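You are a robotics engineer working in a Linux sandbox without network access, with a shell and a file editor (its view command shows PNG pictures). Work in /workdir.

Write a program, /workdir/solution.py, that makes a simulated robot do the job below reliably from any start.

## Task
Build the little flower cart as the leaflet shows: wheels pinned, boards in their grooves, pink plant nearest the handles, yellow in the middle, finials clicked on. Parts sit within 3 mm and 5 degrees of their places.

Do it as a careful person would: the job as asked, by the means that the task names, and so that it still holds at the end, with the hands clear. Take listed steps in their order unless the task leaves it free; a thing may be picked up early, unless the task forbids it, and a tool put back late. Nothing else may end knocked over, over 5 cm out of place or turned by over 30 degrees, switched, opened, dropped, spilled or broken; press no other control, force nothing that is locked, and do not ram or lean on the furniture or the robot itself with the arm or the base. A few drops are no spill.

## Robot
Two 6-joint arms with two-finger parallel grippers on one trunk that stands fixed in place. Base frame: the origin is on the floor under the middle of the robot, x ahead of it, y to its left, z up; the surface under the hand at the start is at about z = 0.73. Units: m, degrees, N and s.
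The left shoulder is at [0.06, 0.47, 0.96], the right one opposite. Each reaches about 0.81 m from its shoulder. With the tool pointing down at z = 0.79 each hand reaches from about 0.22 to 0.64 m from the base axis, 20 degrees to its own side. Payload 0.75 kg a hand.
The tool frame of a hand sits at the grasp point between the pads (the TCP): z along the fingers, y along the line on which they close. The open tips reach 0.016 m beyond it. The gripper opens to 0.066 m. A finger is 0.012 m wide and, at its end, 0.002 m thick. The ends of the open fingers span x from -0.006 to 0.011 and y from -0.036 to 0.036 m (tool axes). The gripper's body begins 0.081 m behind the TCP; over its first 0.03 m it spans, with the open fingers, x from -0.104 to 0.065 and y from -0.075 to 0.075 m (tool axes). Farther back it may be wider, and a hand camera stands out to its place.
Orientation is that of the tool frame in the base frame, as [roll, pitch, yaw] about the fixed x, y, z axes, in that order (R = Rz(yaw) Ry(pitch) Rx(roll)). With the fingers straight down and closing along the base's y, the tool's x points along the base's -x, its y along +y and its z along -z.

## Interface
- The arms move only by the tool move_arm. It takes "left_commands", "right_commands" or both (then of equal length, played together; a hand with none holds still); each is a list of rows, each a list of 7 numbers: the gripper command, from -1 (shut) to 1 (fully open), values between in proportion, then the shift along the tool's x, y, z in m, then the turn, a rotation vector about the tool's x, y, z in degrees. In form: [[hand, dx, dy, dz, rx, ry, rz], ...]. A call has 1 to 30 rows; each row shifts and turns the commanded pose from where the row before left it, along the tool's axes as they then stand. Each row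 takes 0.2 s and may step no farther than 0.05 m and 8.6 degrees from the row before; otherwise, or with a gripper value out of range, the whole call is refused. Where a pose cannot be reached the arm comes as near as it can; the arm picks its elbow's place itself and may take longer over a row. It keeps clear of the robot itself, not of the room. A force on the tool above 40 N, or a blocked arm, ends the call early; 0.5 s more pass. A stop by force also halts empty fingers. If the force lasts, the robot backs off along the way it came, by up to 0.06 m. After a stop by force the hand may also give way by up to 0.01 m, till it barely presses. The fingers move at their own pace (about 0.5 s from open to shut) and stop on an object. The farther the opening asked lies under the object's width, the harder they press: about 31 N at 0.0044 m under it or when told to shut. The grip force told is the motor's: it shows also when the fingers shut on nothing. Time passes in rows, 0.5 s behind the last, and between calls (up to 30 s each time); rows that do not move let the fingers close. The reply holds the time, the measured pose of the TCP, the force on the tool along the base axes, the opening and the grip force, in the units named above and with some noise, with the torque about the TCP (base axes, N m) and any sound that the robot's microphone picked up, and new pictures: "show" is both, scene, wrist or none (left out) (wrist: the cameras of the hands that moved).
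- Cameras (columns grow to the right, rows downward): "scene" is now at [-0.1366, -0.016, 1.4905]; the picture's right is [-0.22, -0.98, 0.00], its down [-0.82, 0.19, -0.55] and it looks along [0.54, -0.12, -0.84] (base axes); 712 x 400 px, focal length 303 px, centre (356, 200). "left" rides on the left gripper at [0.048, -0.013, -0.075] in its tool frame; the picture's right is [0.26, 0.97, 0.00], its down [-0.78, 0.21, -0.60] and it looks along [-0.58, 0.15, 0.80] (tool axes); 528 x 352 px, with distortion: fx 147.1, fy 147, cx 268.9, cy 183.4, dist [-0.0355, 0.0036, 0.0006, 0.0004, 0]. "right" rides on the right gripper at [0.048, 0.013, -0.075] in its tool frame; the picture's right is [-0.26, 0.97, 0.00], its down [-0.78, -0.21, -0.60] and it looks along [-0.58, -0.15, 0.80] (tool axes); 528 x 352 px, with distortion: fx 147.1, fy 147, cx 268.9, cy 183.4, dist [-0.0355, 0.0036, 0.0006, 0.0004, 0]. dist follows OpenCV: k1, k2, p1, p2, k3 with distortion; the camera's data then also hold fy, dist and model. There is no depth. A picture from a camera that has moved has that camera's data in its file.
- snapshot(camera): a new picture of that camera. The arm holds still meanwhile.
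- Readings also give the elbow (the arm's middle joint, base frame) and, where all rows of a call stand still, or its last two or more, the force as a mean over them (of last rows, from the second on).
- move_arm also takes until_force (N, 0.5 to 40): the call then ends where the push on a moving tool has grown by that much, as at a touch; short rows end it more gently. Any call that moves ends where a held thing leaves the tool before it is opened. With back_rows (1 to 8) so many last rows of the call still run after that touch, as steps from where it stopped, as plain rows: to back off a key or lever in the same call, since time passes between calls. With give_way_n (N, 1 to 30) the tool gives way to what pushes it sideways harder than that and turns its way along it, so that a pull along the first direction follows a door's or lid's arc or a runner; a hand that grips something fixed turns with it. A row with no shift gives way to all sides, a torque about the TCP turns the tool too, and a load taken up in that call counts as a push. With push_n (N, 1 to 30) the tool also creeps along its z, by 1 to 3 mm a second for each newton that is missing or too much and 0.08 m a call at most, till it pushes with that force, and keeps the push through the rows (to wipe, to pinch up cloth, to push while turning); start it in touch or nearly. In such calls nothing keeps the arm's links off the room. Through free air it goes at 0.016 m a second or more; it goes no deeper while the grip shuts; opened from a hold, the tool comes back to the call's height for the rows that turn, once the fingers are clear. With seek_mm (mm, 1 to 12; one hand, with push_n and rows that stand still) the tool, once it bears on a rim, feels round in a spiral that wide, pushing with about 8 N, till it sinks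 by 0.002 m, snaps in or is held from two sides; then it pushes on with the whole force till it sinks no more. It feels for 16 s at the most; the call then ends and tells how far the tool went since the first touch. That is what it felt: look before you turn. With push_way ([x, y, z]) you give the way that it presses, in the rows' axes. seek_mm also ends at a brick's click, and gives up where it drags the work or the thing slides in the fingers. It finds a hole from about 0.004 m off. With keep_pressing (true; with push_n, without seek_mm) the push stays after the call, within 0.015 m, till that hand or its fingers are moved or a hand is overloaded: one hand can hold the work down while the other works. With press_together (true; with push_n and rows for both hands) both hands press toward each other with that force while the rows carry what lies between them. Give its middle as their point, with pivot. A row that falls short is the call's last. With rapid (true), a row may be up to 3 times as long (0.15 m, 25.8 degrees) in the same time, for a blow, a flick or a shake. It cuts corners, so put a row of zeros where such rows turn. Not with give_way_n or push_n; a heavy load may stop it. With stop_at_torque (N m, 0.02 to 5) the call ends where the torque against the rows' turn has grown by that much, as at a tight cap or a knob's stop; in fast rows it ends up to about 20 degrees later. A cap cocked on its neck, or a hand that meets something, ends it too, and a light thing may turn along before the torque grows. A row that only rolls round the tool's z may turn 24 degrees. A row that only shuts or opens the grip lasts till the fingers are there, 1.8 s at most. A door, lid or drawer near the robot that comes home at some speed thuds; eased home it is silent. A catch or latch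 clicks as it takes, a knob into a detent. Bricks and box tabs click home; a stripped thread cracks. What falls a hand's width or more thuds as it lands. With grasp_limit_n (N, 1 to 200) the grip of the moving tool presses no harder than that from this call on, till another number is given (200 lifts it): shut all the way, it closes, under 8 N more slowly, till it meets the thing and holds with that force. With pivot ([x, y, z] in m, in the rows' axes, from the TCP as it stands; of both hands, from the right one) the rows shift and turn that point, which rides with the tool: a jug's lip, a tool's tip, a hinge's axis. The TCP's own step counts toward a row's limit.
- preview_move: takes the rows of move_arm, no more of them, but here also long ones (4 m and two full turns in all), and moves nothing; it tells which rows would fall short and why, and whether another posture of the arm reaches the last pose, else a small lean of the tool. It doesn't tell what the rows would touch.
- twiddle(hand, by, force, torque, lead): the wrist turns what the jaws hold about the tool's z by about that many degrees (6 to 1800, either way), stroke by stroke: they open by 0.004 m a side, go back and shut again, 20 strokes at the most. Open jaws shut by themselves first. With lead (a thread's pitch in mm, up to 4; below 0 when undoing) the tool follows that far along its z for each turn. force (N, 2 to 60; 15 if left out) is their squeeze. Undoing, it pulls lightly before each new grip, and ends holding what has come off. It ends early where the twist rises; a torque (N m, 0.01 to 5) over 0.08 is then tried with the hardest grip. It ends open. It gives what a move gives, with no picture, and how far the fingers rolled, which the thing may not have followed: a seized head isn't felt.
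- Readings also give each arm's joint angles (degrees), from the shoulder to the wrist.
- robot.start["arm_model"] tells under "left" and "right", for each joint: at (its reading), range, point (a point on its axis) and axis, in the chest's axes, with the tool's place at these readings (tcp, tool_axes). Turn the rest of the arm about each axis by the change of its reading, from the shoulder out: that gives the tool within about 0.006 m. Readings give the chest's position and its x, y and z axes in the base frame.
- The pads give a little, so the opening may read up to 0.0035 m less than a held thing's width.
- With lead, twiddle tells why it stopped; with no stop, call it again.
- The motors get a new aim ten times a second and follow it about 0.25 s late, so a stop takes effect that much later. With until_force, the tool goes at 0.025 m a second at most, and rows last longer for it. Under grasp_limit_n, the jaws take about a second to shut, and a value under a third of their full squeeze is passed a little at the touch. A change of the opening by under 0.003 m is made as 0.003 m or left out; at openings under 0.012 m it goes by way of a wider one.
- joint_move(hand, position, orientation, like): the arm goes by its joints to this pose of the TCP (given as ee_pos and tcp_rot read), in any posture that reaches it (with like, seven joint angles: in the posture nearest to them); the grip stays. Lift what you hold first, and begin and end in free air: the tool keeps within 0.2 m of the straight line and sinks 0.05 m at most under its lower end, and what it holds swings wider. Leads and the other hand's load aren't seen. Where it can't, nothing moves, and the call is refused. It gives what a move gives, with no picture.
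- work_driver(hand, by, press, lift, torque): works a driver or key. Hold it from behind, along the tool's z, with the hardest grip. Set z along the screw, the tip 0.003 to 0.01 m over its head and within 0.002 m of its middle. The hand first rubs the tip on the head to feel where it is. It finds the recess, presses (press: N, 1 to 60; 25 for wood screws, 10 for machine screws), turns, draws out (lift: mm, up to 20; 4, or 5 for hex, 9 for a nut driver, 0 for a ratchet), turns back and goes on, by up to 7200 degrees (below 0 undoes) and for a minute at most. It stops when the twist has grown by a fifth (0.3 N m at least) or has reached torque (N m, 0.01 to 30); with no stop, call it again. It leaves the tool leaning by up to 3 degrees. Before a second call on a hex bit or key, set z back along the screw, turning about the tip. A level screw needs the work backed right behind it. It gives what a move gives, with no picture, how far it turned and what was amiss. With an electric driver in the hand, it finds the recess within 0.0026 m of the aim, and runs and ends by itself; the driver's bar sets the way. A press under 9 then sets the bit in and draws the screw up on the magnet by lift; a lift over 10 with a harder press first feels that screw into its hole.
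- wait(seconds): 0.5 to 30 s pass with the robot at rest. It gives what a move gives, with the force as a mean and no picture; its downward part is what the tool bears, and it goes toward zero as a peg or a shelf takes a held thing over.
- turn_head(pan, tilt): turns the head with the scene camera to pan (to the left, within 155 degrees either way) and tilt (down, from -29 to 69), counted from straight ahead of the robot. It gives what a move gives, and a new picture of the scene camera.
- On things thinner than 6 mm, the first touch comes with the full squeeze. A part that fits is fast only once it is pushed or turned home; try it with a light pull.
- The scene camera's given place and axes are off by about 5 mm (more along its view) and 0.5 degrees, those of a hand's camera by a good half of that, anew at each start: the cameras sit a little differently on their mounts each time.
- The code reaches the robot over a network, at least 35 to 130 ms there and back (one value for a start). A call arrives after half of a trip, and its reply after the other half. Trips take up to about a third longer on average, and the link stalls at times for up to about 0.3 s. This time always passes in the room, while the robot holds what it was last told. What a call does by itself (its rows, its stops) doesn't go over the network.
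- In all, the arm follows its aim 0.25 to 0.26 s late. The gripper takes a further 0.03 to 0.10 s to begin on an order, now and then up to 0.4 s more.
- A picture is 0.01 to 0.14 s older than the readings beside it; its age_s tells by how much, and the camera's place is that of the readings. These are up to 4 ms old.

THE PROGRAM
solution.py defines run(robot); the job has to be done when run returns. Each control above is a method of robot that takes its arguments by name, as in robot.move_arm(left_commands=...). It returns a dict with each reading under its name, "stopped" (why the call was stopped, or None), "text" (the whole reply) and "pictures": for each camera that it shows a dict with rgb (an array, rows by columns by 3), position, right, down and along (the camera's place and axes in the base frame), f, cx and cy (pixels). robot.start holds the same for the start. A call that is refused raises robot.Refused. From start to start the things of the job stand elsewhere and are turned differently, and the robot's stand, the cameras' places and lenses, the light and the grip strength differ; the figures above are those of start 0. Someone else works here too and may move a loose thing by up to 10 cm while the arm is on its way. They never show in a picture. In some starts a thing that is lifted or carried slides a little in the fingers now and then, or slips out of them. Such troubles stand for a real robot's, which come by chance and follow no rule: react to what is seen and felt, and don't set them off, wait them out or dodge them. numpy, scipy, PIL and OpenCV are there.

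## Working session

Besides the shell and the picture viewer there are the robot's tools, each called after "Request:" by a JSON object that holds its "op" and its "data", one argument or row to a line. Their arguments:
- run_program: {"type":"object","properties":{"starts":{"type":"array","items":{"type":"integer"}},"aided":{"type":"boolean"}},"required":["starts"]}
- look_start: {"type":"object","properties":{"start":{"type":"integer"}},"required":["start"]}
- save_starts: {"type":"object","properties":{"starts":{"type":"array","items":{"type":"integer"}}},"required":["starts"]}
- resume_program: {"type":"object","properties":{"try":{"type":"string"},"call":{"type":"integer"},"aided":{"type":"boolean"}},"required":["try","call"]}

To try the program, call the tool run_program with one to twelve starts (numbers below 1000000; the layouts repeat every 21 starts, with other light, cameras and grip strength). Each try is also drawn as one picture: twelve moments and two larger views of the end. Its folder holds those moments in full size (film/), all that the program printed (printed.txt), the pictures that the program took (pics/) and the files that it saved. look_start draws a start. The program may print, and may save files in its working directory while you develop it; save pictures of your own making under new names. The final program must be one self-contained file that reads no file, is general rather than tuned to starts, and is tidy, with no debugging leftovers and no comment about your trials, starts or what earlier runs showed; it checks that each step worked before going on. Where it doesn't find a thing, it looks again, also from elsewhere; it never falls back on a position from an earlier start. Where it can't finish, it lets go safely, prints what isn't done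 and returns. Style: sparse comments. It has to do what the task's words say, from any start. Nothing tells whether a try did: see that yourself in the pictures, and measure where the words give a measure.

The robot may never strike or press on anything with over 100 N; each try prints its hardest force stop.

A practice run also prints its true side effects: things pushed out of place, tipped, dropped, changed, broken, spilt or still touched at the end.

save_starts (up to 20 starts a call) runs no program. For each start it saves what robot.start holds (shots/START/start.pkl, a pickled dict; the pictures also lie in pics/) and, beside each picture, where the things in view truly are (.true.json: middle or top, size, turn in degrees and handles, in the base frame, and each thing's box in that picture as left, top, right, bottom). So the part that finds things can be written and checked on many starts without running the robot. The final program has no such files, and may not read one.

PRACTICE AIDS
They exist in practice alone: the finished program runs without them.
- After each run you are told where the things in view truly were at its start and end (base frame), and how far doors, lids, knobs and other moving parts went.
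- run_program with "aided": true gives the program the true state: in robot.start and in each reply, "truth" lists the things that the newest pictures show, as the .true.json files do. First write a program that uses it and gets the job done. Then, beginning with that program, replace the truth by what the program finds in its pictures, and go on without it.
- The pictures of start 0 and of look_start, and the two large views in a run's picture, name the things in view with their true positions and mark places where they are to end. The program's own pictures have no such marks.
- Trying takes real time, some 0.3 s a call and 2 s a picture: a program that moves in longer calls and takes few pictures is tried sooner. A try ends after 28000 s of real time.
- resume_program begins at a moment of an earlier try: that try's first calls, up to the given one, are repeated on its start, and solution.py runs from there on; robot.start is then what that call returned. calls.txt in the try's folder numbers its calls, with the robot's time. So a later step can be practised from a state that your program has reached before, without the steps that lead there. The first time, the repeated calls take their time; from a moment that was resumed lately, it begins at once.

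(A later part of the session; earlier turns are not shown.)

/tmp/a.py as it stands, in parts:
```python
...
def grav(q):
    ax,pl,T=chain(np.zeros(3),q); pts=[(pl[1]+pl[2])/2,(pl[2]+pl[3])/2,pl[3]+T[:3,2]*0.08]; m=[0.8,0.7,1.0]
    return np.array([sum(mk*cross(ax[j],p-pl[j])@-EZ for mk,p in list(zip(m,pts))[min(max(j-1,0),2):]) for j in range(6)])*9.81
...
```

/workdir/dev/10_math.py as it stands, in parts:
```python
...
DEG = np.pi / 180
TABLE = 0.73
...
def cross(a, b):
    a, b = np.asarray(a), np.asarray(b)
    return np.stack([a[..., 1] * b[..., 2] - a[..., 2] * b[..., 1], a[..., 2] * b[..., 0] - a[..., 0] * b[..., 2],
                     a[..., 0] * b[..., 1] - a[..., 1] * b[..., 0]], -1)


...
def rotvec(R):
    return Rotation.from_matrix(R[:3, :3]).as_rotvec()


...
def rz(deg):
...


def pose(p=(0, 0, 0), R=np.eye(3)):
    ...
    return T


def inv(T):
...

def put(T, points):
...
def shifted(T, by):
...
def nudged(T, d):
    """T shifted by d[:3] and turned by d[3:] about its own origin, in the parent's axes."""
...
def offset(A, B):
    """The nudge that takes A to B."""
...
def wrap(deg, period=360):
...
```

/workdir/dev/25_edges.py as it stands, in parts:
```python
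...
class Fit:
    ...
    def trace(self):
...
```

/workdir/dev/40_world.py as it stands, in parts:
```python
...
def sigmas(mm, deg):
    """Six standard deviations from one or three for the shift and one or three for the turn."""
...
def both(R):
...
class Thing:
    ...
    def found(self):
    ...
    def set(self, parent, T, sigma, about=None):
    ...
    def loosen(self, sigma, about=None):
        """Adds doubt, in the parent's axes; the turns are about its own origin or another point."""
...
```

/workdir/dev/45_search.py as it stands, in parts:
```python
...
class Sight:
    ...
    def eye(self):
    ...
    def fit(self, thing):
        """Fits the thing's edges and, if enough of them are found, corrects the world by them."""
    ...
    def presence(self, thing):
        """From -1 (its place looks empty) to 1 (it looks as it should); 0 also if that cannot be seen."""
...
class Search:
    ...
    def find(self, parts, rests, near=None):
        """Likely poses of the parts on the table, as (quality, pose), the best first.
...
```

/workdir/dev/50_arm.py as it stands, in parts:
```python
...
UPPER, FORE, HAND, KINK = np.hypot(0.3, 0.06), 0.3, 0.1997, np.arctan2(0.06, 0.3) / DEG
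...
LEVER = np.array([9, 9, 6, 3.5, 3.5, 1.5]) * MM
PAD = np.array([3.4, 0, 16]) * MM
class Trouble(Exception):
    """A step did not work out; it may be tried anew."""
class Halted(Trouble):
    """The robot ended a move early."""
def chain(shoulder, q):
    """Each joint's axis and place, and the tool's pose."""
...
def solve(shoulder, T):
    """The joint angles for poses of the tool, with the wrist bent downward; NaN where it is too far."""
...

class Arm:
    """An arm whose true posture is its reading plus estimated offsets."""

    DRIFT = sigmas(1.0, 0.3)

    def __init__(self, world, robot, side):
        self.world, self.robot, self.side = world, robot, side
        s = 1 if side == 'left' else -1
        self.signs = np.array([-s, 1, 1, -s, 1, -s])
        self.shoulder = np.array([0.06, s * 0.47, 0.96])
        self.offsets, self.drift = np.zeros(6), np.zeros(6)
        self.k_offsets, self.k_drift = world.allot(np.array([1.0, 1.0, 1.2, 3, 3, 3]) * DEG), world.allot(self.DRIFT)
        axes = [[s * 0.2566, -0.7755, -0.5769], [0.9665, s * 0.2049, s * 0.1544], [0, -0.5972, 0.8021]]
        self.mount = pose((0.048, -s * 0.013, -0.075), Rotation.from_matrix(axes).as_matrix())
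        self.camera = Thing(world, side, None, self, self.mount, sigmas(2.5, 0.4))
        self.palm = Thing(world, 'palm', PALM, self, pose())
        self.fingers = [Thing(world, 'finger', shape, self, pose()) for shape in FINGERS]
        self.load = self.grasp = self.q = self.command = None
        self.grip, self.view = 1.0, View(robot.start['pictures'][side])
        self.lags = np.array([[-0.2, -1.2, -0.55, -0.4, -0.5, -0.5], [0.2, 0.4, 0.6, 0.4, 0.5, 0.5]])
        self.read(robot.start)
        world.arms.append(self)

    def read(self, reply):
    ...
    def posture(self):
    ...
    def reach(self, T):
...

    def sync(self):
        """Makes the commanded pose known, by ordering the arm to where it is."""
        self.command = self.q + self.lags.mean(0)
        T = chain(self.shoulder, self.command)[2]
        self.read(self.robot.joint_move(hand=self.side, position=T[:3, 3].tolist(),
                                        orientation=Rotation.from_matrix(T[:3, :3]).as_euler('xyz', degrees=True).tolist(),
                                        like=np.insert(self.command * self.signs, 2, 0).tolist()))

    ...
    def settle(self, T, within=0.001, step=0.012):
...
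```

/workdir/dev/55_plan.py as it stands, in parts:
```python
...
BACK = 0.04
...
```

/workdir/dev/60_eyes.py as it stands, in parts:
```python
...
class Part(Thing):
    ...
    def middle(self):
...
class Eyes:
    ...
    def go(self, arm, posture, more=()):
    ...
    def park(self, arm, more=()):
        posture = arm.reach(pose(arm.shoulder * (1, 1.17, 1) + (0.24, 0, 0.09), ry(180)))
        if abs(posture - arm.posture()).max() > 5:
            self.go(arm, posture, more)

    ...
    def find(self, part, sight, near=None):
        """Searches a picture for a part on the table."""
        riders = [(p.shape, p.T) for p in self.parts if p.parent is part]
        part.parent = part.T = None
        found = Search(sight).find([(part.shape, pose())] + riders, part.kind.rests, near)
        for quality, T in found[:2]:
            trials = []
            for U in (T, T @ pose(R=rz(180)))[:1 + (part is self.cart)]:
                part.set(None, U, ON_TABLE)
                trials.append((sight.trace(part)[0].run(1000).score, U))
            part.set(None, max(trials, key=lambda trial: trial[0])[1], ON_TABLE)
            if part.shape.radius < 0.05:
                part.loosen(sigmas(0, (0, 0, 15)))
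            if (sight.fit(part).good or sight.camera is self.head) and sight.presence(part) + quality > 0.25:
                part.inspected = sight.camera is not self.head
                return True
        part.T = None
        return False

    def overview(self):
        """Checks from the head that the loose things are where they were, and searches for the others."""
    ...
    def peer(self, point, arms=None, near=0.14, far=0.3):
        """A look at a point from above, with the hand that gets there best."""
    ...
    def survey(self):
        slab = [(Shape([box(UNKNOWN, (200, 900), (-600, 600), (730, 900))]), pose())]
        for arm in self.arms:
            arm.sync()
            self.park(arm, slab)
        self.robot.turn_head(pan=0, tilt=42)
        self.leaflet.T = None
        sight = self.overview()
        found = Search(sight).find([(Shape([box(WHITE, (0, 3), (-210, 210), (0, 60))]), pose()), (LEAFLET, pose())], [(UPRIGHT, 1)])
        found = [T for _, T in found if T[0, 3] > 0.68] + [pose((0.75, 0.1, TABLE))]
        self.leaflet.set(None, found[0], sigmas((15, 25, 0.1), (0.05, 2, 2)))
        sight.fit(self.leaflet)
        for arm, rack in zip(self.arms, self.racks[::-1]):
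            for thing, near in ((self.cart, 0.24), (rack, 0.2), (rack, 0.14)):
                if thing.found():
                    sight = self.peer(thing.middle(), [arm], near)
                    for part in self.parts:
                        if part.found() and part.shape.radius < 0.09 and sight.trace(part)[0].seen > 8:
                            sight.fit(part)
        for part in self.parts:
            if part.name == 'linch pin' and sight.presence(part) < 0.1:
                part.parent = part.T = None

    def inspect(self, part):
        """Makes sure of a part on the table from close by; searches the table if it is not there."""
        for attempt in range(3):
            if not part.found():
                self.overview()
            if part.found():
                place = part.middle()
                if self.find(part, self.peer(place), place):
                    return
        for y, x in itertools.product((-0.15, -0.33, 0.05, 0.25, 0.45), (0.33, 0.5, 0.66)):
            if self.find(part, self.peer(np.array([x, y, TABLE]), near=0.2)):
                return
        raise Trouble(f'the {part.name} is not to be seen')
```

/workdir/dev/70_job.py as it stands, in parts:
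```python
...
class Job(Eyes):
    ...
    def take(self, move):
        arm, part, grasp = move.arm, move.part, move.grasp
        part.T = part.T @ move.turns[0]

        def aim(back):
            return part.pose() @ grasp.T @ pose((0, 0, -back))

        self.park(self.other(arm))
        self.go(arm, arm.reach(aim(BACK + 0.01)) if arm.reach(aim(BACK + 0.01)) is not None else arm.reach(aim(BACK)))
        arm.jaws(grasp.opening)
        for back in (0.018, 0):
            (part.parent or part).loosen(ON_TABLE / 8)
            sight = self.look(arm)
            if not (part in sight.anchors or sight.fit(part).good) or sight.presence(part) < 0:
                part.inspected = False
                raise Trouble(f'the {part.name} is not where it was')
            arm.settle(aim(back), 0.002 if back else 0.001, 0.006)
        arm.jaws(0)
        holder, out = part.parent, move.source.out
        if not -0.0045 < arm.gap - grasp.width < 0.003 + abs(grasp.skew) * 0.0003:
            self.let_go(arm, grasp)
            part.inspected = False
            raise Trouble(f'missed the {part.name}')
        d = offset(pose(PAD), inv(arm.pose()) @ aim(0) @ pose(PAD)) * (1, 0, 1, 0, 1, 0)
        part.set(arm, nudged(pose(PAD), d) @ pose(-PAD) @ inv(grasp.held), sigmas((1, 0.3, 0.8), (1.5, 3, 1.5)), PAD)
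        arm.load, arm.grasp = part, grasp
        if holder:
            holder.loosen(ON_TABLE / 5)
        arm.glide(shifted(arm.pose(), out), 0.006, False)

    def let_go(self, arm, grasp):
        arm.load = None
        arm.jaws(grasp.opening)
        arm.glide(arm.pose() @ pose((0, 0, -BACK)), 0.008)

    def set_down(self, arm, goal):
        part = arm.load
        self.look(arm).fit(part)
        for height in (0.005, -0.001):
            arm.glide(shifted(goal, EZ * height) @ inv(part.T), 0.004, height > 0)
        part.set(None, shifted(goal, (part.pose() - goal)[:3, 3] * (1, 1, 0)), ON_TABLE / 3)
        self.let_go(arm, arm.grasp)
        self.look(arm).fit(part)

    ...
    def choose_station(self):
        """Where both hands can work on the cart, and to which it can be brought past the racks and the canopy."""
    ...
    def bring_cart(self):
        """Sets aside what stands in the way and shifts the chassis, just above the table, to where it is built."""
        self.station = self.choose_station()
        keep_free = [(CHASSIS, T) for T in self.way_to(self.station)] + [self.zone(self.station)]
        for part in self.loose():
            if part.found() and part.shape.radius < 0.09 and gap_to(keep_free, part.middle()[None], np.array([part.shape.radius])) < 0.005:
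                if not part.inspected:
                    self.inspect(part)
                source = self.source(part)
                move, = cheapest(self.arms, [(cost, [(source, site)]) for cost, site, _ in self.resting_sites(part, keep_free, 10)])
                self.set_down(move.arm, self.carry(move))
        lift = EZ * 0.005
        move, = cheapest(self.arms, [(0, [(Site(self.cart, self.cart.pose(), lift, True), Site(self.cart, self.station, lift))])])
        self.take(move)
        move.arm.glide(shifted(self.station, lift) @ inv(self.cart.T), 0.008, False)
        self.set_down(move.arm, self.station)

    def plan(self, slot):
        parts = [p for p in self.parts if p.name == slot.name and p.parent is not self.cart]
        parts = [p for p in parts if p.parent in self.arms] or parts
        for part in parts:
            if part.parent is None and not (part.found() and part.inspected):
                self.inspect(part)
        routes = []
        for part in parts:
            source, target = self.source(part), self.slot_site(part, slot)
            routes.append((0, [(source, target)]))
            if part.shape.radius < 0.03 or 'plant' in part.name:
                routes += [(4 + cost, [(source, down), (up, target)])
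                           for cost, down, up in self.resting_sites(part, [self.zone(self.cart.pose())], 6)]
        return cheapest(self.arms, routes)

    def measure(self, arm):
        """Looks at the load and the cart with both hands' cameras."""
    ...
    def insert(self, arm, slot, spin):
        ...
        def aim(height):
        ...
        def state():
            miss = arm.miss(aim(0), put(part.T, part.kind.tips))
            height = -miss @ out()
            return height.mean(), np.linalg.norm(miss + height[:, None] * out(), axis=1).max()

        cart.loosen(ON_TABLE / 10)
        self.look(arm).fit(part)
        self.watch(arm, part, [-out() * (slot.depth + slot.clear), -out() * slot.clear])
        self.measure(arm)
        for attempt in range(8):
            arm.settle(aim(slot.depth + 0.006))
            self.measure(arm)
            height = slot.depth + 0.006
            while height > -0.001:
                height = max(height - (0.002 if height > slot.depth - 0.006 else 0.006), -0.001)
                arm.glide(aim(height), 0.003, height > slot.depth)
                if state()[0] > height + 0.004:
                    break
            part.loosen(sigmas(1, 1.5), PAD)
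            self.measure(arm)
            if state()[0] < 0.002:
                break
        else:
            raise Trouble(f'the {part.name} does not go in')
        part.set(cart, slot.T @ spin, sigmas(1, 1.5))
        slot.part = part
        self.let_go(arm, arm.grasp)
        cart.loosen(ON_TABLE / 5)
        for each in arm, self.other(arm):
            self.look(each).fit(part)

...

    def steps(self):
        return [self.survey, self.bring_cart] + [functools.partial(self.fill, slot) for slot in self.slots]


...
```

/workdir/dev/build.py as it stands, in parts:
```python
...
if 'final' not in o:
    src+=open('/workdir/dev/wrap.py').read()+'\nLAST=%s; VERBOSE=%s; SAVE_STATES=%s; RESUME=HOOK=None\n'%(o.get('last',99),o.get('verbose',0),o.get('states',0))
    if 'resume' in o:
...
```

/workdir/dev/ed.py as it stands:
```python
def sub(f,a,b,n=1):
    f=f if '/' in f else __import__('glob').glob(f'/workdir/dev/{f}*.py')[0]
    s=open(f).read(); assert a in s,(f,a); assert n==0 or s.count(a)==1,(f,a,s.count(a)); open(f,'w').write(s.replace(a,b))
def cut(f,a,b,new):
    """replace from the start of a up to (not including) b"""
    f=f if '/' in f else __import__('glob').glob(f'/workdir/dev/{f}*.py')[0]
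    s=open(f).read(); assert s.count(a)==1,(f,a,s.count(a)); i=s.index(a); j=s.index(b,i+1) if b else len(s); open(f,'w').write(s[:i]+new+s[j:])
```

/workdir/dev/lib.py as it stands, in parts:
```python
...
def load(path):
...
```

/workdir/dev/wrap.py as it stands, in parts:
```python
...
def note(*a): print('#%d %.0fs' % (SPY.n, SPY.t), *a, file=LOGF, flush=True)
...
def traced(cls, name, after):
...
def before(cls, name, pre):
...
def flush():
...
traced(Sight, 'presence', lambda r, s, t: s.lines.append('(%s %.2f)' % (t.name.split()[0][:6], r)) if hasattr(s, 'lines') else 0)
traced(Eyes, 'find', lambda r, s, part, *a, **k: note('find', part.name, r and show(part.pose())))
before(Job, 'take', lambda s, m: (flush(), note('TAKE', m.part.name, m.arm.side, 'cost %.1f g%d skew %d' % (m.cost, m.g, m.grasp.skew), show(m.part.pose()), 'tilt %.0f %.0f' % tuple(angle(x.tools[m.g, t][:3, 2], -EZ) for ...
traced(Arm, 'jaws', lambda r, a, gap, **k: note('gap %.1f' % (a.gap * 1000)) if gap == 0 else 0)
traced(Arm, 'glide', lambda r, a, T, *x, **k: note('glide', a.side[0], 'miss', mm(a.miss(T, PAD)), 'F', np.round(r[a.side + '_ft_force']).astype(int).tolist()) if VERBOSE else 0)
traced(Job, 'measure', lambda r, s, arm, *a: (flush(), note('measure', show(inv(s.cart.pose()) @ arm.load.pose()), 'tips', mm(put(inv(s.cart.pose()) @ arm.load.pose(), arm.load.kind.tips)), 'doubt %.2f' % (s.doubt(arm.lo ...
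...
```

View /workdir/pics/a.png

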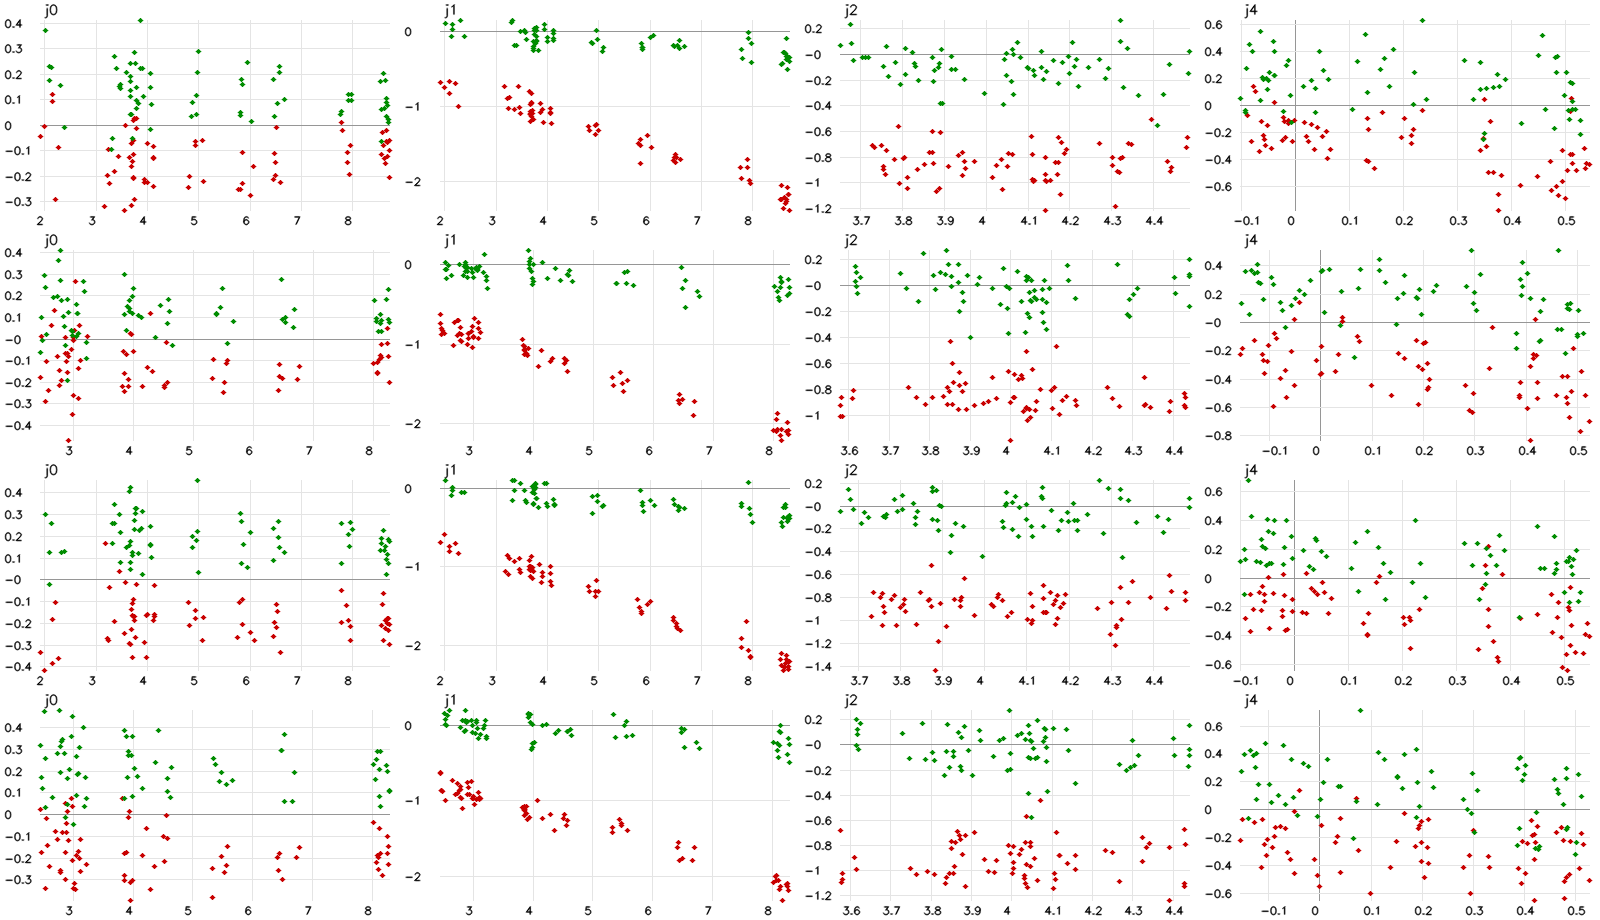

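```bash
cd /workdir; cat >> /tmp/a.py <<'E'
print('----')
for D in DD:
    G=np.array([grav(d['q']) for d in D]); lag=np.array([d['c']-d['q'] for d in D]); W=np.array([d['way'] for d in D])
    pred=np.array([0,-0.04,0,0,0,0])+G*(0,-0.14,-0.113,-0.55,-0.33,0)+W*(np.array([0.155,0.165,0.4,0.19,0.21,0.2])+abs(G)*(0,0.09,0,0,0,0))
    e=np.array([offset(chain(np.zeros(3),d['c']-p)[2],chain(np.zeros(3),d['q'])[2]) for d,p in zip(D,pred)])/sigmas(1,1)
    e=np.array([both(rz(d['q'][0])).T@x for d,x in zip(D,e)]); print(e.mean(0),e.std(0))
    r=lag-pred; A=np.concatenate([np.c_[cross(ax,T[:3,3]-pl).T,cross(ax,T[:3,3]-pl).T*w] for d,w in zip(D,W) for ax,pl,T in [chain(np.zeros(3),d['q'])]])*DEG*1000
    y=np.concatenate([(cross(ax,T[:3,3]-pl).T@x) for d,x in zip(D,r) for ax,pl,T in [chain(np.zeros(3),d['q'])]])*DEG*1000
    k=np.linalg.solve(A.T@A+np.eye(12)*5,A.T@y); print('  refit',k,(y-A@k).reshape(-1,3).std(0))
E
python /tmp/a.py | sed -n '/----/,$p'
```

```text
----
[-0.05 -0.   -0.05 -0.    0.02 -0.02] [0.33 0.49 0.48 0.14 0.14 0.15]
  refit [-0.01 -0.02  0.02  0.04 -0.05 -0.   -0.04 -0.03 -0.02 -0.06 -0.02 -0.  ] [0.3  0.36 0.4 ]
[-0.01 -0.03 -0.06 -0.01  0.02  0.  ] [0.31 0.45 0.54 0.14 0.14 0.15]
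  refit [ 0.01 -0.01 -0.   -0.01 -0.01  0.   -0.04 -0.05  0.02 -0.06 -0.    0.  ] [0.29 0.34 0.38]
[-0.02  0.02 -0.13  0.01  0.02 -0.02] [0.34 0.41 0.54 0.14 0.13 0.15]
  refit [-0.01 -0.03  0.03  0.03 -0.05 -0.    0.02 -0.05  0.01 -0.07 -0.03  0.  ] [0.33 0.34 0.38]
[-0.13 -0.09 -0.08 -0.01  0.02  0.01] [0.44 0.46 0.53 0.14 0.16 0.17]
  refit [-0.    0.01 -0.02  0.04 -0.01 -0.    0.03 -0.01  0.06 -0.03 -0.03 -0.  ] [0.32 0.39 0.33]
```

```bash
cd /workdir; cat > /tmp/e.py <<'E'
exec(open('/workdir/dev/ed.py').read())
cut('50',"        self.lags = np.array","        self.read(robot.start)","        self.servo, self.way = Servo(), np.zeros(6)\n")
sub('50',"class Arm:",'''class Servo:
    """How far the joints stay behind their orders, from weight and friction; refined with every free move."""

    def __init__(self):
        self.k, self.P = np.zeros(13), np.diag([0.05] * 12 + [0.02]) ** 2

    def weigh(self, sigma):
        self.k[12] = self.P[12] = self.P[:, 12] = 0
        self.P[12, 12] = sigma ** 2

    def terms(self, q, way):
        axes, places, T = chain(np.zeros(3), q)
        arm = -cross(axes, places[3] + 0.06 * T[:3, 2] - places)[:, 2]
        upper = 0.55 * np.hypot(*places[2, :2]) * np.sign(q[1] + KINK) * np.eye(6)[1]
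        give = np.array([0, -1.92, -1.5, -7.2, -4.4, 0]) + way * (0, 1.19, 0, 0, 0, 0)
        newton = -cross(axes, T[:3, 3] - places)[:, 2] * give / 13
        return give * (arm + upper) + way * (0.15, 0.13, 0.41, 0.14, 0.19, 0.2), np.c_[np.eye(6), np.diag(way), newton]

    def lag(self, q, way):
        usual, H = self.terms(q, way)
        return usual + H @ self.k

    def learn(self, q, way, lag):
        axes, places, T = chain(np.zeros(3), q)
        scatter = np.linalg.solve(np.c_[cross(axes, T[:3, 3] - places), axes].T, np.diag(sigmas(0.35, 0.15))) / DEG
        H, surprise = self.terms(q, way)[1], lag - self.lag(q, way)
        self.P[:6, :6] += np.eye(6) * 0.006 ** 2
        S = H @ self.P @ H.T + scatter @ scatter.T + np.diag(np.where(abs(way) < 1, 1, 0.03) ** 2)
        K = np.linalg.solve(S, H @ self.P).T
        if surprise @ np.linalg.solve(S, surprise) < 40:
            self.k, self.P = self.k + K @ surprise, self.P - K @ S @ K.T


class Arm:''')
cut('50',"    def sync(self)",None,'''    def heed(self, reply):
        for arm in self.world.arms:
            arm.read(reply)
        if reply['stopped']:
            self.command = None
            raise Halted(f'{self.side} arm: {reply["stopped"]}')

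    def order(self, command):
        self.command, T = command, chain(self.shoulder, command)[2]
        self.heed(self.robot.joint_move(hand=self.side, position=T[:3, 3].tolist(),
                                        orientation=Rotation.from_matrix(T[:3, :3]).as_euler('xyz', degrees=True).tolist(),
                                        like=np.insert(command * self.signs, 2, 0).tolist()))

    def relax(self):
        """Orders the arm to where it is, so that it neither presses nor creeps."""
        self.way = np.zeros(6)
        self.order(self.q + self.servo.lag(self.q, self.way))

    def step(self, posture, free=True):
        """A short move to a true posture. Friction is taken up first in the joints that turn back."""
        target = posture - self.offsets
        way = np.clip((target - self.q) * LEVER / 0.0003, -1, 1)
        if (abs(way - self.way) * (0, 1, 0.5, 0, 0, 0)).max() > 0.8:
            self.order(self.q + self.servo.lag(self.q, way * (0, 0.75, 0.5, 0, 0, 0)))
        self.way = way
        self.order(target + self.servo.lag(target, way))
        if free:
            self.servo.learn(target, way, self.command - self.q)

    def follow(self, postures):
        """A long move through true postures, one a row."""
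        if self.command is None:
            self.relax()
        targets, rows = np.array(postures) - self.offsets, []
        ways = np.clip(np.diff([self.q, *targets], axis=0) * LEVER / 0.0003, -1, 1)
        A = chain(self.shoulder, self.command)[2]
        for target, way in zip([self.q, *targets[:-1]], [ways[0], *ways[:-1]]):
            d = offset(A, chain(self.shoulder, target + self.servo.lag(target, way))[2])
            n = int(max(np.linalg.norm(d[:3]) / 0.048, np.linalg.norm(d[3:]) / DEG / 8.3)) + 1
            steps = [inv(nudged(A, d * i / n)) @ nudged(A, d * (i + 1) / n) for i in range(n)]
            rows += [[self.grip, *step[:3, 3].tolist(), *(rotvec(step) / DEG).tolist()] for step in steps]
            A, self.way = nudged(A, d), way
        for i in range(0, len(rows), 30):
            self.heed(self.robot.move_arm(**{self.side + '_commands': rows[i:i + 30]}))
        self.step(postures[-1])

    def glide(self, T, stride=0.012, free=True):
        """Goes straight to a true pose of the tool, in steps."""
        A = self.pose()
        d = offset(A, T)
        n = int(max(np.linalg.norm(d[:3]), 0.15 * np.linalg.norm(d[3:])) / stride) + 1
        postures = [self.reach(nudged(A, d * (i + 1) / n)) for i in range(n)]
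        if any(q is None for q in postures):
            raise Trouble(f'the {self.side} arm cannot reach so far')
        for q in postures:
            self.step(q, free)

    def miss(self, T, points):
        """How far points on the tool are from where they would be at the pose T."""
        return put(T, points) - put(self.pose(), points)

    def jaws(self, gap, **options):
        self.grip = float(np.clip(gap / 0.033 - 1, -1, 1))
        self.heed(self.robot.move_arm(**{self.side + '_commands': [[self.grip, 0, 0, 0, 0, 0, 0]]}, **options))
''')
sub('60',"            arm.sync()\n","")
sub('70',"arm.settle(aim(back), 0.002 if back else 0.001, 0.006)","arm.glide(aim(back))")
sub('70',"arm.load, arm.grasp = part, grasp\n","arm.load, arm.grasp = part, grasp\n        arm.servo.weigh(0.2 + 10 * part.shape.radius)\n")
sub('70',"        arm.load = None\n","        arm.load = None\n        arm.servo.weigh(0.02)\n")
sub('70',"arm.glide(shifted(arm.pose(), out), 0.006, False)","arm.glide(shifted(arm.pose(), out), 0.008, holder is None)")
sub('70',"@ inv(self.cart.T), 0.008, False)","@ inv(self.cart.T), 0.02)")
sub('70',"(0, 0, -BACK)), 0.008)","(0, 0, -BACK)))")
sub('70',"@ inv(part.T), 0.004, height > 0)","@ inv(part.T), 0.008, height > 0)")
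cut('70',"        for attempt in range(8):","        part.set(cart",'''        for attempt in range(20):
            arm.glide(aim(slot.depth + 0.005))
            if attempt % 3 == 0:
                self.measure(arm)
            for height in (0.003, 0.0012):
                arm.glide(aim(slot.depth + height))
            if state()[1] > 0.0005:
                continue
            arm.glide(aim(slot.depth - 0.0035), free=False)
            if state()[0] < slot.depth - 0.002:
                break
        else:
            raise Trouble(f'the {part.name} does not go in')
        arm.glide(aim(-0.001), 0.005, False)
        part.loosen(sigmas(1, 1.5), PAD)
        self.measure(arm)
''')
sub('/workdir/dev/wrap.py',"np.round(r[a.side + '_ft_force'])","np.round(a.reply[a.side + '_ft_force'])")
E
python /tmp/e.py; python dev/build.py last=5 verbose=1
```

```text
(no output)
```

Request:
{"op": "run_program", "data": {
  "starts": [1],
  "aided": true
}}

```text
start 1: the program ran to its end; ended at 212 s after 101 calls; force stops 0; side effects: none; picture: runs/016_start1/film.png
truly, at the start (base frame, m): cart chassis middle [0.512, 0.028, 0.777], turned -90.0 degrees; side board middle [0.473, 0.294, 0.755], turned -88.0 degrees; side board middle [0.523, 0.296, 0.755], turned -88.0 degrees; tail board middle [0.573, 0.298, 0.755], turned -88.0 degrees; cart wheel middle [0.606, -0.206, 0.782], turned -112.0 degrees; canopy pole middle [0.565, -0.308, 0.813], turned -112.0 degrees; cart wheel middle [0.662, -0.229, 0.782], turned -112.0 degrees; canopy pole middle [0.62, -0.331, 0.813], turned -112.0 degrees; striped canopy middle [0.67, 0.185, 0.754], turned -90.0 degrees; pink potted plant middle [0.362, -0.104, 0.766], turned 44.0 degrees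; yellow potted plant middle [0.32, -0.336, 0.766], turned 90.0 degrees; purple potted plant middle [0.324, -0.193, 0.766], turned -1.0 degrees; ball finial middle [0.388, 0.384, 0.739], turned 123.0 degrees
truly, at the end (base frame, m): cart chassis middle [0.43, 0.06, 0.777], turned -103.0 degrees; side board middle [0.473, 0.294, 0.755], turned -88.0 degrees; side board middle [0.523, 0.296, 0.755], turned -88.0 degrees; tail board middle [0.573, 0.298, 0.755], turned -88.0 degrees; cart wheel middle [0.606, -0.206, 0.782], turned -112.0 degrees; linch pin middle [0.583, -0.262, 0.756], turned -112.0 degrees; canopy pole middle [0.565, -0.308, 0.813], turned -112.0 degrees; cart wheel middle [0.662, -0.229, 0.782], turned -112.0 degrees; linch pin middle [0.639, -0.284, 0.756], turned -112.0 degrees; canopy pole middle [0.62, -0.331, 0.813], turned -112.0 degrees; striped canopy middle [0.67, 0.185, 0.754], turned -90.0 degrees; pink potted plant middle [0.391, -0.258, 0.766], turned 29.0 degrees; yellow potted plant middle [0.32, -0.336, 0.766], turned 90.0 degrees; purple potted plant middle [0.324, -0.193, 0.766], turned -1.0 degrees; ball finial middle [0.388, 0.384, 0.739], turned 123.0 degrees; ball finial middle [0.649, 0.417, 0.739], turned -56.0 degrees
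failed in step 1 ~~~~~~~~^^^^^^
  File "solution.py", line 1845, in g
    pre(self, *a, **k); return f(self, *a, **k)
                               ~^^^^^^^^^^^^^^^
  File "solution.py", line 1663, in take
    raise Trouble(f'the {part.name} is not where it was')
<run_path>.Trouble: the chassis is not where it was
```

```bash
cd /workdir; sed -n '/STEP 1 /,$p' runs/016_start1/log.txt | cut -c1-190 | head -120
```

```text
#41 104s STEP 1 cpu 16
#49 132s find pink plant [363.2 -104.4 730.0 | 0.0 0.0 -0.0]
  @49 left: finger 0.85/64 finger 1.00/54 chassi 0.65/143~3.2 wheel 0.83/60~2.7 board 0.99/18~0.5 pink 0.75/73~1.2 (pink 0.62)
#49 132s TAKE pink plant right cost 0.0 g0 skew 0 [363.2 -104.4 730.0 | 0.0 0.0 -0.0] tilt 0 0
#62 162s glide r miss [-0.4,0.3,0.1] F [0, 1, 4]
  @58 right: finger 1.00/53 finger 1.00/62 chassi 0.83/411~1.1 canopy 0.96/118~0.4 pink 0.77/46~2.4 (pink 0.57)
#67 166s glide r miss [-0.,-0.,-0.3] F [-6, -6, 4]
#68 167s gap 44.8
#72 171s glide r miss [0.1,0.6,0.5] F [1, 1, -6]
  @64 right: finger 1.00/53 finger 1.00/62 chassi 0.86/408~0.1 canopy 0.88/72~0.2 pink 0.79/62~0.2 (pink 0.45)
#82 181s glide r miss [0.3,-0.1,0.1] F [1, 0, 3]
#83 182s glide r miss [0.5,-0.1,-1.1] F [1, 0, 6]
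#89 188s glide r miss [0.4,-1.1,0.2] F [0, 1, -6]
  @76 right: wheel 0.96/50~0.2 chassi 0.89/16~0.3 pink 0.84/82~0.9
  @91 right: finger 1.00/53 finger 1.00/62 chassi 0.93/61~0.1 wheel 0.98/60~0.2 pink 0.73/52~0.2
#91 189s TAKE chassis left cost 1.1 g4 skew 0 [512.4 4.3 730.0 | 0.0 0.0 -90.7] tilt 30 30
  @101 left: finger 0.74/55 finger 0.92/55 !chassi 0.04/873~0.4 canopy 0.94/92~0.4 !chassi 0.04/872~0.2
#101 212s Traceback (most recent call last):
  File "solution.py", line 1921, in run
    step() if not hasattr(job, 'persist') else job.persist(step)
    ~~~~^^
  File "solution.py", line 1731, in bring_cart
    self.take(move)
    ~~~~~~~~~^^^^^^
  File "solution.py", line 1845, in g
    pre(self, *a, **k); return f(self, *a, **k)
                               ~^^^^^^^^^^^^^^^
  File "solution.py", line 1663, in take
    raise Trouble(f'the {part.name} is not where it was')
<run_path>.Trouble: the chassis is not where it was
```

```bash
cd /workdir; python dev/ov.py 016 91 101 scale=0.8; sed -n 88,102p runs/016_start1/calls.txt; cat runs/016_start1/printed.txt | head; sed -n '1,/STEP 1 /p' runs/016_start1/log.txt | grep -c glide
```

```text
88 186.9 s joint_move
89 187.9 s joint_move
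90 188.9 s wait
91 189.0 s snapshot
92 195.9 s move_arm
93 196.7 s move_arm
94 197.5 s joint_move
95 198.3 s joint_move
96 204.9 s move_arm
97 209.1 s move_arm
98 209.9 s joint_move
99 210.9 s move_arm
100 212.0 s wait
101 212.1 s snapshot
failed in step 1 ~~~~~~~~^^^^^^
  File "solution.py", line 1845, in g
    pre(self, *a, **k); return f(self, *a, **k)
                               ~^^^^^^^^^^^^^^^
  File "solution.py", line 1663, in take
    raise Trouble(f'the {part.name} is not where it was')
<run_path>.Trouble: the chassis is not where it was

0
```

View /workdir/pics/a.png

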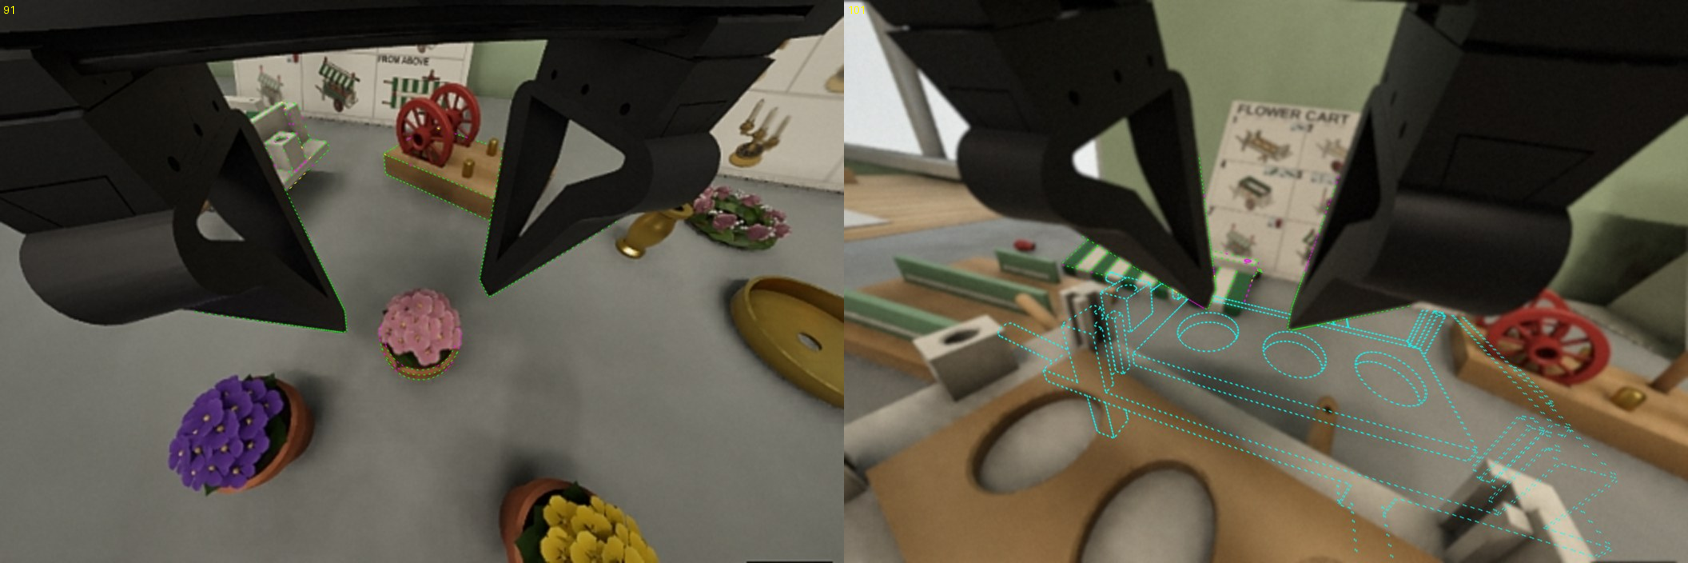

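```bash
cd /workdir; cat > /tmp/e.py <<'E'
exec(open('/workdir/dev/ed.py').read())
cut('60',"                    for part in self.parts:\n                        if part.found() and part.shape.radius < 0.09","    def inspect(self",'''                    for part in sight.anchors:
                        part.inspected = True
                    for part in self.parts:
                        if part.found() and part.shape.radius < 0.09 and sight.trace(part)[0].seen > 8 and sight.fit(part).good:
                            part.inspected |= part.name != 'finial' and sight.presence(part) > 0.2

''')
cut('60',"    def inspect(self",None,'''    def inspect(self, part):
        """Makes sure of a part from close by; searches the table if it is not there."""
        if part.inspected and part.found():
            return
        if part.parent:
            self.inspect(part.parent)
            part.loosen(sigmas(1.5, 2))
            sight = self.peer(part.middle())
            part.inspected = sight.fit(part).good and sight.presence(part) > 0.1
            if part.inspected:
                return
            part.parent = part.T = None
        for attempt in range(3):
            if not part.found():
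                self.overview()
            if part.found():
                place = part.middle()
                if self.find(part, self.peer(place, near=0.13 + part.shape.radius * 0.6), place):
                    return
        for y, x in itertools.product((-0.15, -0.33, 0.05, 0.25, 0.45), (0.33, 0.5, 0.66)):
            if self.find(part, self.peer(np.array([x, y, TABLE]), near=0.2)):
                return
        raise Trouble(f'the {part.name} is not to be seen')
''')
sub('60',"        part.parent = part.T = None\n        found = Search","        part.parent, part.T, part.inspected = None, None, False\n        found = Search")
sub('60','''                self.go(arm, posture, more)''','''                self.go(arm, posture, more)''') if 0 else 0
sub('70','''                part.inspected = False
                raise Trouble(f'the {part.name} is not where it was')''','''                part.inspected = (part.parent or part).inspected = False
                raise Trouble(f'the {part.name} is not where it was')''')
sub('70',"        self.station = self.choose_station()\n","        self.inspect(self.cart)\n        self.station = self.choose_station()\n")
sub('70','''                if not part.inspected:
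                    self.inspect(part)
''','''                self.inspect(part)
''')
sub('70','''            if part.parent is None and not (part.found() and part.inspected):
                self.inspect(part)
''','''            self.inspect(part)
''')
sub('70',"    def steps(self):",'''    def recover(self):
        """Takes the hands away from the work and finds out how things stand."""
        for arm in self.arms:
            if arm.load and arm.gap < arm.grasp.width - 0.005:
                arm.load.parent = arm.load.T = arm.load = None
                arm.servo.weigh(0.02)
            back = arm.pose() @ pose((0, 0, -0.03))
            if not arm.load and arm.pose()[2, 3] < TABLE + 0.26 and arm.reach(back) is not None:
                arm.glide(back)
        self.overview()

    def persist(self, step):
        for attempt in range(7):
            try:
                if attempt:
                    self.recover()
                return step()
            except Trouble as trouble:
                print('trouble:', trouble)
        raise Trouble('it keeps going wrong')

    def steps(self):''')
sub('/workdir/dev/wrap.py',"traced(Eyes, 'find'","before(Job, 'recover', lambda s: (flush(), note('RECOVER', LASTT[0])))\nLASTT = ['']\ndef _t(s, m): Exception.__init__(s, m); LASTT[0] = m\nTrouble.__init__ = _t\ntraced(Eyes, 'find'")
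E
python /tmp/e.py; python dev/build.py last=5 verbose=1
```

```text
(no output)
```

Request:
{"op": "run_program", "data": {
  "starts": [1],
  "aided": true
}}

```text
start 1: the program ran to its end; ended at 423 s after 344 calls; force stops 0; side effects: none; picture: runs/017_start1/film.png
truly, at the start (base frame, m): cart chassis middle [0.512, 0.028, 0.777], turned -90.0 degrees; side board middle [0.473, 0.294, 0.755], turned -88.0 degrees; side board middle [0.523, 0.296, 0.755], turned -88.0 degrees; tail board middle [0.573, 0.298, 0.755], turned -88.0 degrees; cart wheel middle [0.606, -0.206, 0.782], turned -112.0 degrees; canopy pole middle [0.565, -0.308, 0.813], turned -112.0 degrees; cart wheel middle [0.662, -0.229, 0.782], turned -112.0 degrees; canopy pole middle [0.62, -0.331, 0.813], turned -112.0 degrees; striped canopy middle [0.67, 0.185, 0.754], turned -90.0 degrees; pink potted plant middle [0.362, -0.104, 0.766], turned 44.0 degrees; yellow potted plant middle [0.32, -0.336, 0.766], turned 90.0 degrees; purple potted plant middle [0.324, -0.193, 0.766], turned -1.0 degrees; ball finial middle [0.388, 0.384, 0.739], turned 123.0 degrees
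truly, at the end (base frame, m): cart chassis middle [0.353, 0.022, 0.777], turned -90.0 degrees; side board middle [0.473, 0.294, 0.755], turned -88.0 degrees; side board middle [0.523, 0.296, 0.755], turned -88.0 degrees; tail board middle [0.573, 0.298, 0.755], turned -88.0 degrees; cart wheel middle [0.292, -0.039, 0.768], turned -89.0 degrees; canopy pole middle [0.565, -0.308, 0.813], turned -113.0 degrees; cart wheel middle [0.414, -0.038, 0.768], turned -90.0 degrees; striped canopy middle [0.67, 0.185, 0.754], turned -90.0 degrees; pink potted plant middle [0.392, -0.26, 0.766], turned 28.0 degrees; yellow potted plant middle [0.32, -0.336, 0.766], turned 90.0 degrees; purple potted plant middle [0.324, -0.193, 0.766], turned -1.0 degrees; ball finial middle [0.388, 0.384, 0.739], turned 123.0 degrees; flower dish middle [0.475, -0.55, 0.738], turned -90.0 degrees; leaflet middle [0.423, 0.791, 0.863], turned 180.0 degrees; column sleeve middle [0.545, -0.435, 0.757], turned -90.0 degrees; candelabra foot middle [0.505, -0.715, 0.789], turned -90.0 degrees
trouble: no hand can get at it
trouble: no hand can get at it
trouble: no hand can get at it
trouble: no hand can get at it
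trouble: no hand can get at it
trouble: no hand can get at it
trouble: no hand can get at it
failed in step 5 ):
  File "solution.py", line 1954, in run
    step() if not hasattr(job, 'persist') else job.persist(step)
                                               ~~~~~~~~~~~^^^^^^
  File "solution.py", line 1835, in persist
    raise Trouble('it keeps going wrong')
<run_path>.Trouble: it keeps going wrong
```

```bash
cd /workdir; sed -n '/TAKE chassis/,$p' runs/017_start1/log.txt | cut -c1-170 | head -100
```

```text
#80 145s TAKE chassis left cost 1.0 g2 skew 0 [510.7 5.6 730.0 | -0.0 0.0 -90.5] tilt 15 15
#92 171s glide l miss [0.1,0.2,-0.4] F [-11, 10, 0]
  @89 left: finger 0.74/54 finger 0.86/52 chassi 0.70/846~2.7 board 0.76/87~0.9 (chassi 0.58)
#96 174s glide l miss [-0.,-0.5,-0.6] F [-12, 10, 3]
#97 175s gap 18.2
#99 176s glide l miss [-0.,-0.5,2.4] F [15, -17, -8]
#109 185s glide l miss [-1.7,0.8,-0.2] F [7, -12, -6]
  @94 left: finger 0.63/57 finger 0.85/57 chassi 0.69/730~0.3 canopy 0.86/63~0.7 (chassi 0.67)
#112 187s glide l miss [-0.2,-0.3,-1.1] F [6, -12, -5]
#114 189s glide l miss [-0.8,0.2,-6.8] F [-5, 9, 12]
#121 196s glide l miss [-0.1,1.1,-1.1] F [2, -4, -5]
  @111 left: canopy 0.79/76~4.9 wheel 0.84/20~2.4 !chassi 0.33/902~4.7
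  @123 left: finger 0.78/56 finger 0.93/54 chassi 0.73/888~3.6 canopy 0.88/103~0.8 chassi 0.73/888~0.0
#123 197s STEP 2 cpu 19
#123 197s TAKE wheel right cost 0.2 g0 skew 0 [604.7 -209.7 781.8 | 90.3 0.0 -112.5] tilt 15 0
#137 225s glide r miss [-0.7,-0.7,-2.] F [-8, -4, 2]
  @132 right: finger 0.94/51 finger 0.90/51 chassi 0.84/232~2.4 wheel 0.96/72~0.5 wheel 0.83/49~0.2 (wheel 0.79)
#141 228s glide r miss [-0.9,0.4,-0.5] F [-4, -2, 3]
#142 229s gap 7.3
#150 236s glide r miss [0.,0.1,-0.3] F [1, 1, -6]
  @139 right: finger 0.94/49 finger 0.90/50 chassi 0.83/177~0.1 wheel 0.96/68~0.2 wheel 0.71/63~0.1 (wheel 0.66)
  @155 right: chassi 0.83/384~1.9 canopy 0.98/78~1.3 wheel 0.64/57~0.2
  @157 right: chassi 0.82/383~0.3 wheel 0.70/57~0.0
  @159 left: chassi 0.65/92~4.2 !wheel 0.00/0~0.0
#159 250s measure [36.5 -109.8 38.7 | 83.1 -89.6 6.6] tips [[36.5,-98.8,38.6],[36.4,-120.8,38.7]] doubt 1.03
#161 252s glide r miss [-0.1,1.,0.9] F [3, 7, -4]
  @163 right: chassi 0.84/381~0.1 wheel 0.68/55~0.0
  @165 left: chassi 0.63/92~0.2 !wheel 0.00/0~0.0
#165 254s measure [41.5 -106.9 39.4 | -113.8 -89.8 -155.9] tips [[41.5,-95.9,39.4],[41.5,-117.9,39.3]] doubt 0.96
#167 256s glide r miss [0.3,0.2,-0.] F [-5, -7, 2]
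#168 257s glide r miss [0.4,-0.6,0.4] F [-3, -7, 1]
#170 258s glide r miss [-0.5,-1.1,-0.7] F [4, 10, -5]
#172 260s glide r miss [-0.4,-0.3,-0.2] F [-4, -8, 0]
#173 261s glide r miss [-0.1,0.1,0.2] F [-3, -8, 1]
#174 262s glide r miss [0.6,0.3,0.4] F [-3, -9, 3]
#182 268s glide r miss [0.8,-0.7,-0.5] F [-6, -8, 2]
  @184 right: chassi 0.83/425~4.8 wheel 0.60/56~0.1
  @186 left: chassi 0.50/97~1.0 !wheel 0.00/0~0.0
#186 270s measure [40.5 -66.7 39.3 | 161.1 -89.8 -71.7] tips [[40.6,-55.7,39.3],[40.4,-77.7,39.2]] doubt 1.30
#192 276s glide r miss [-0.1,0.1,-0.1] F [0, 1, -6]
  @194 right: finger 0.98/50 finger 1.00/48 chassi 0.89/475~0.3 canopy 0.85/26~0.9 !wheel 0.12/51~0.2
  @196 left: finger 0.53/56 finger 0.86/61 chassi 0.61/97~0.6 board 0.75/46~0.5 !wheel 0.00/0~0.0
#196 279s STEP 3 cpu 22
#196 279s TAKE wheel right cost 0.7 g1 skew 8 [660.7 -233.3 781.9 | 90.6 0.0 -112.5] tilt 17 15
#204 290s glide r miss [0.3,0.2,0.4] F [-14, -5, 1]
  @201 right: finger 0.90/53 finger 0.96/53 wheel 0.97/76~0.6 chassi 0.77/54~0.6 wheel 0.56/58~0.0 (wheel 0.75)
#208 293s glide r miss [-0.3,0.2,0.] F [-16, -6, 1]
#209 294s gap 7.7
#215 299s glide r miss [0.1,-0.5,-0.3] F [2, 0, -5]
  @206 right: finger 0.85/52 finger 1.00/51 wheel 0.97/68~0.4 wheel 0.43/90~0.2 (wheel 0.65)
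  @219 right: chassi 0.80/423~0.6 board 1.00/16~0.1 wheel 0.47/60~1.0
  @221 right: chassi 0.81/421~0.1 wheel 0.50/60~0.2
  @223 left: chassi 0.68/98~0.8 wheel 0.40/17~0.1
#223 308s measure [39.8 110.0 37.1 | 83.0 -74.9 6.9] tips [[39.7,121.,36.8],[39.8,99.,37.5]] doubt 0.97
#225 309s glide r miss [0.3,-0.7,-0.2] F [12, 10, -3]
  @227 right: chassi 0.78/416~0.1 wheel 0.62/60~0.1
  @229 left: chassi 0.66/98~0.4 wheel 0.41/16~0.1
#229 312s measure [39.3 107.7 39.4 | 90.7 -75.1 -0.5] tips [[39.3,118.7,39.4],[39.4,96.7,39.3]] doubt 0.90
#230 313s glide r miss [-0.2,-0.4,-0.4] F [11, 10, -4]
#231 313s glide r miss [-0.5,-0.4,-0.5] F [11, 11, -4]
#233 315s glide r miss [0.4,0.5,0.8] F [-10, -9, 0]
#235 317s glide r miss [-0.5,-0.,0.1] F [11, 11, -4]
#236 317s glide r miss [0.1,-1.1,0.1] F [12, 12, -3]
#238 319s glide r miss [0.6,0.1,0.5] F [-9, -8, 1]
#240 321s glide r miss [-0.6,-0.3,-0.7] F [11, 10, -3]
#241 321s glide r miss [-0.2,0.,0.4] F [12, 10, -4]
#242 322s glide r miss [-0.2,-0.7,-0.3] F [12, 10, -3]
#250 329s glide r miss [-1.2,0.3,-0.1] F [10, 9, -4]
  @252 right: chassi 0.80/268~0.3 wheel 0.53/54~0.2
  @254 left: chassi 0.65/99~0.2 !wheel 0.00/1~0.0
#254 331s measure [40.4 62.0 39.4 | 90.4 -74.7 -0.6] tips [[40.4,73.,39.4],[40.3,51.,39.4]] doubt 1.40
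#259 335s glide r miss [0.2,0.4,-0.5] F [5, 6, -4]
  @261 right: finger 1.00/46 finger 0.78/44 chassi 0.88/341~0.2 board 0.90/35~0.5 wheel 0.73/54~0.4
  @263 left: finger 0.54/57 finger 0.90/61 chassi 0.65/99~0.2 board 0.75/46~0.1 !wheel 0.00/1~0.0
#263 338s STEP 4 cpu 25
#263 338s TAKE linch pin right cost 1.1 g1 skew 0 [582.5 -266.6 757.0 | -0.0 0.0 -112.5] tilt 15 15
#272 350s glide r miss [0.1,-0.3,0.2] F [2, 1, 2]
  @268 right: finger 0.79/53 finger 1.00/53 wheel 1.00/107~1.6 !canopy 0.10/103~0.3 linch 0.83/9~0.0 (linch 0.41)
#276 353s glide r miss [0.7,0.,0.6] F [2, 1, 3]
#277 354s gap 10.5
#287 362s glide r miss [-1.2,-1.2,-2.9] F [9, 5, -3]
  @274 right: finger 0.76/53 finger 1.00/53 wheel 0.99/133~0.3 !canopy 0.01/22~0.0 linch 0.47/16~0.1 (linch 0.35)
  @292 right: chassi 0.82/582~1.1 !linch 0.32/14~0.2
  @294 right: chassi 0.83/577~0.1 !linch 0.40/14~0.2
  @296 left: chassi 0.70/99~0.3 !linch 0.00/0~0.0
#296 376s measure [40.4 -80.8 74.5 | 0.3 -0.2 -90.1] tips [[40.5,-80.8,55.5]] doubt 2.00
#297 377s glide r miss [0.,0.2,-0.3] F [1, 1, 3]
  @299 right: chassi 0.82/550~0.1 linch 0.51/14~0.2
  @301 left: chassi 0.73/99~0.1 !linch 0.00/0~0.0
#301 379s measure [40.2 -80.6 68.6 | -0.2 -0.3 -90.2] tips [[40.1,-80.7,49.6]] doubt 1.91
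#302 380s glide r miss [0.,0.6,0.9] F [-3, -6, 1]
#303 381s glide r miss [0.3,-0.5,0.2] F [0, 1, 3]
#305 383s glide r miss [-0.7,0.6,0.2] F [1, 0, -5]
#307 384s glide r miss [0.3,1.2,1.] F [-1, -1, 2]
#309 386s glide r miss [-0.,-0.4,-0.1] F [-3, -8, 2]
#311 387s glide r miss [-0.5,-0.2,-0.6] F [0, 1, 2]
#315 390s glide r miss [0.5,-1.4,-3.8] F [-2, 0, 9]
  @317 right: chassi 0.51/568~1.2 !linch 0.29/10~0.5
  @319 left: !chassi 0.31/97~0.4
#319 393s measure [39.4 -79.8 46.9 | -0.2 0.1 -88.6] tips [[39.4,-79.8,27.9]] doubt 2.73
```

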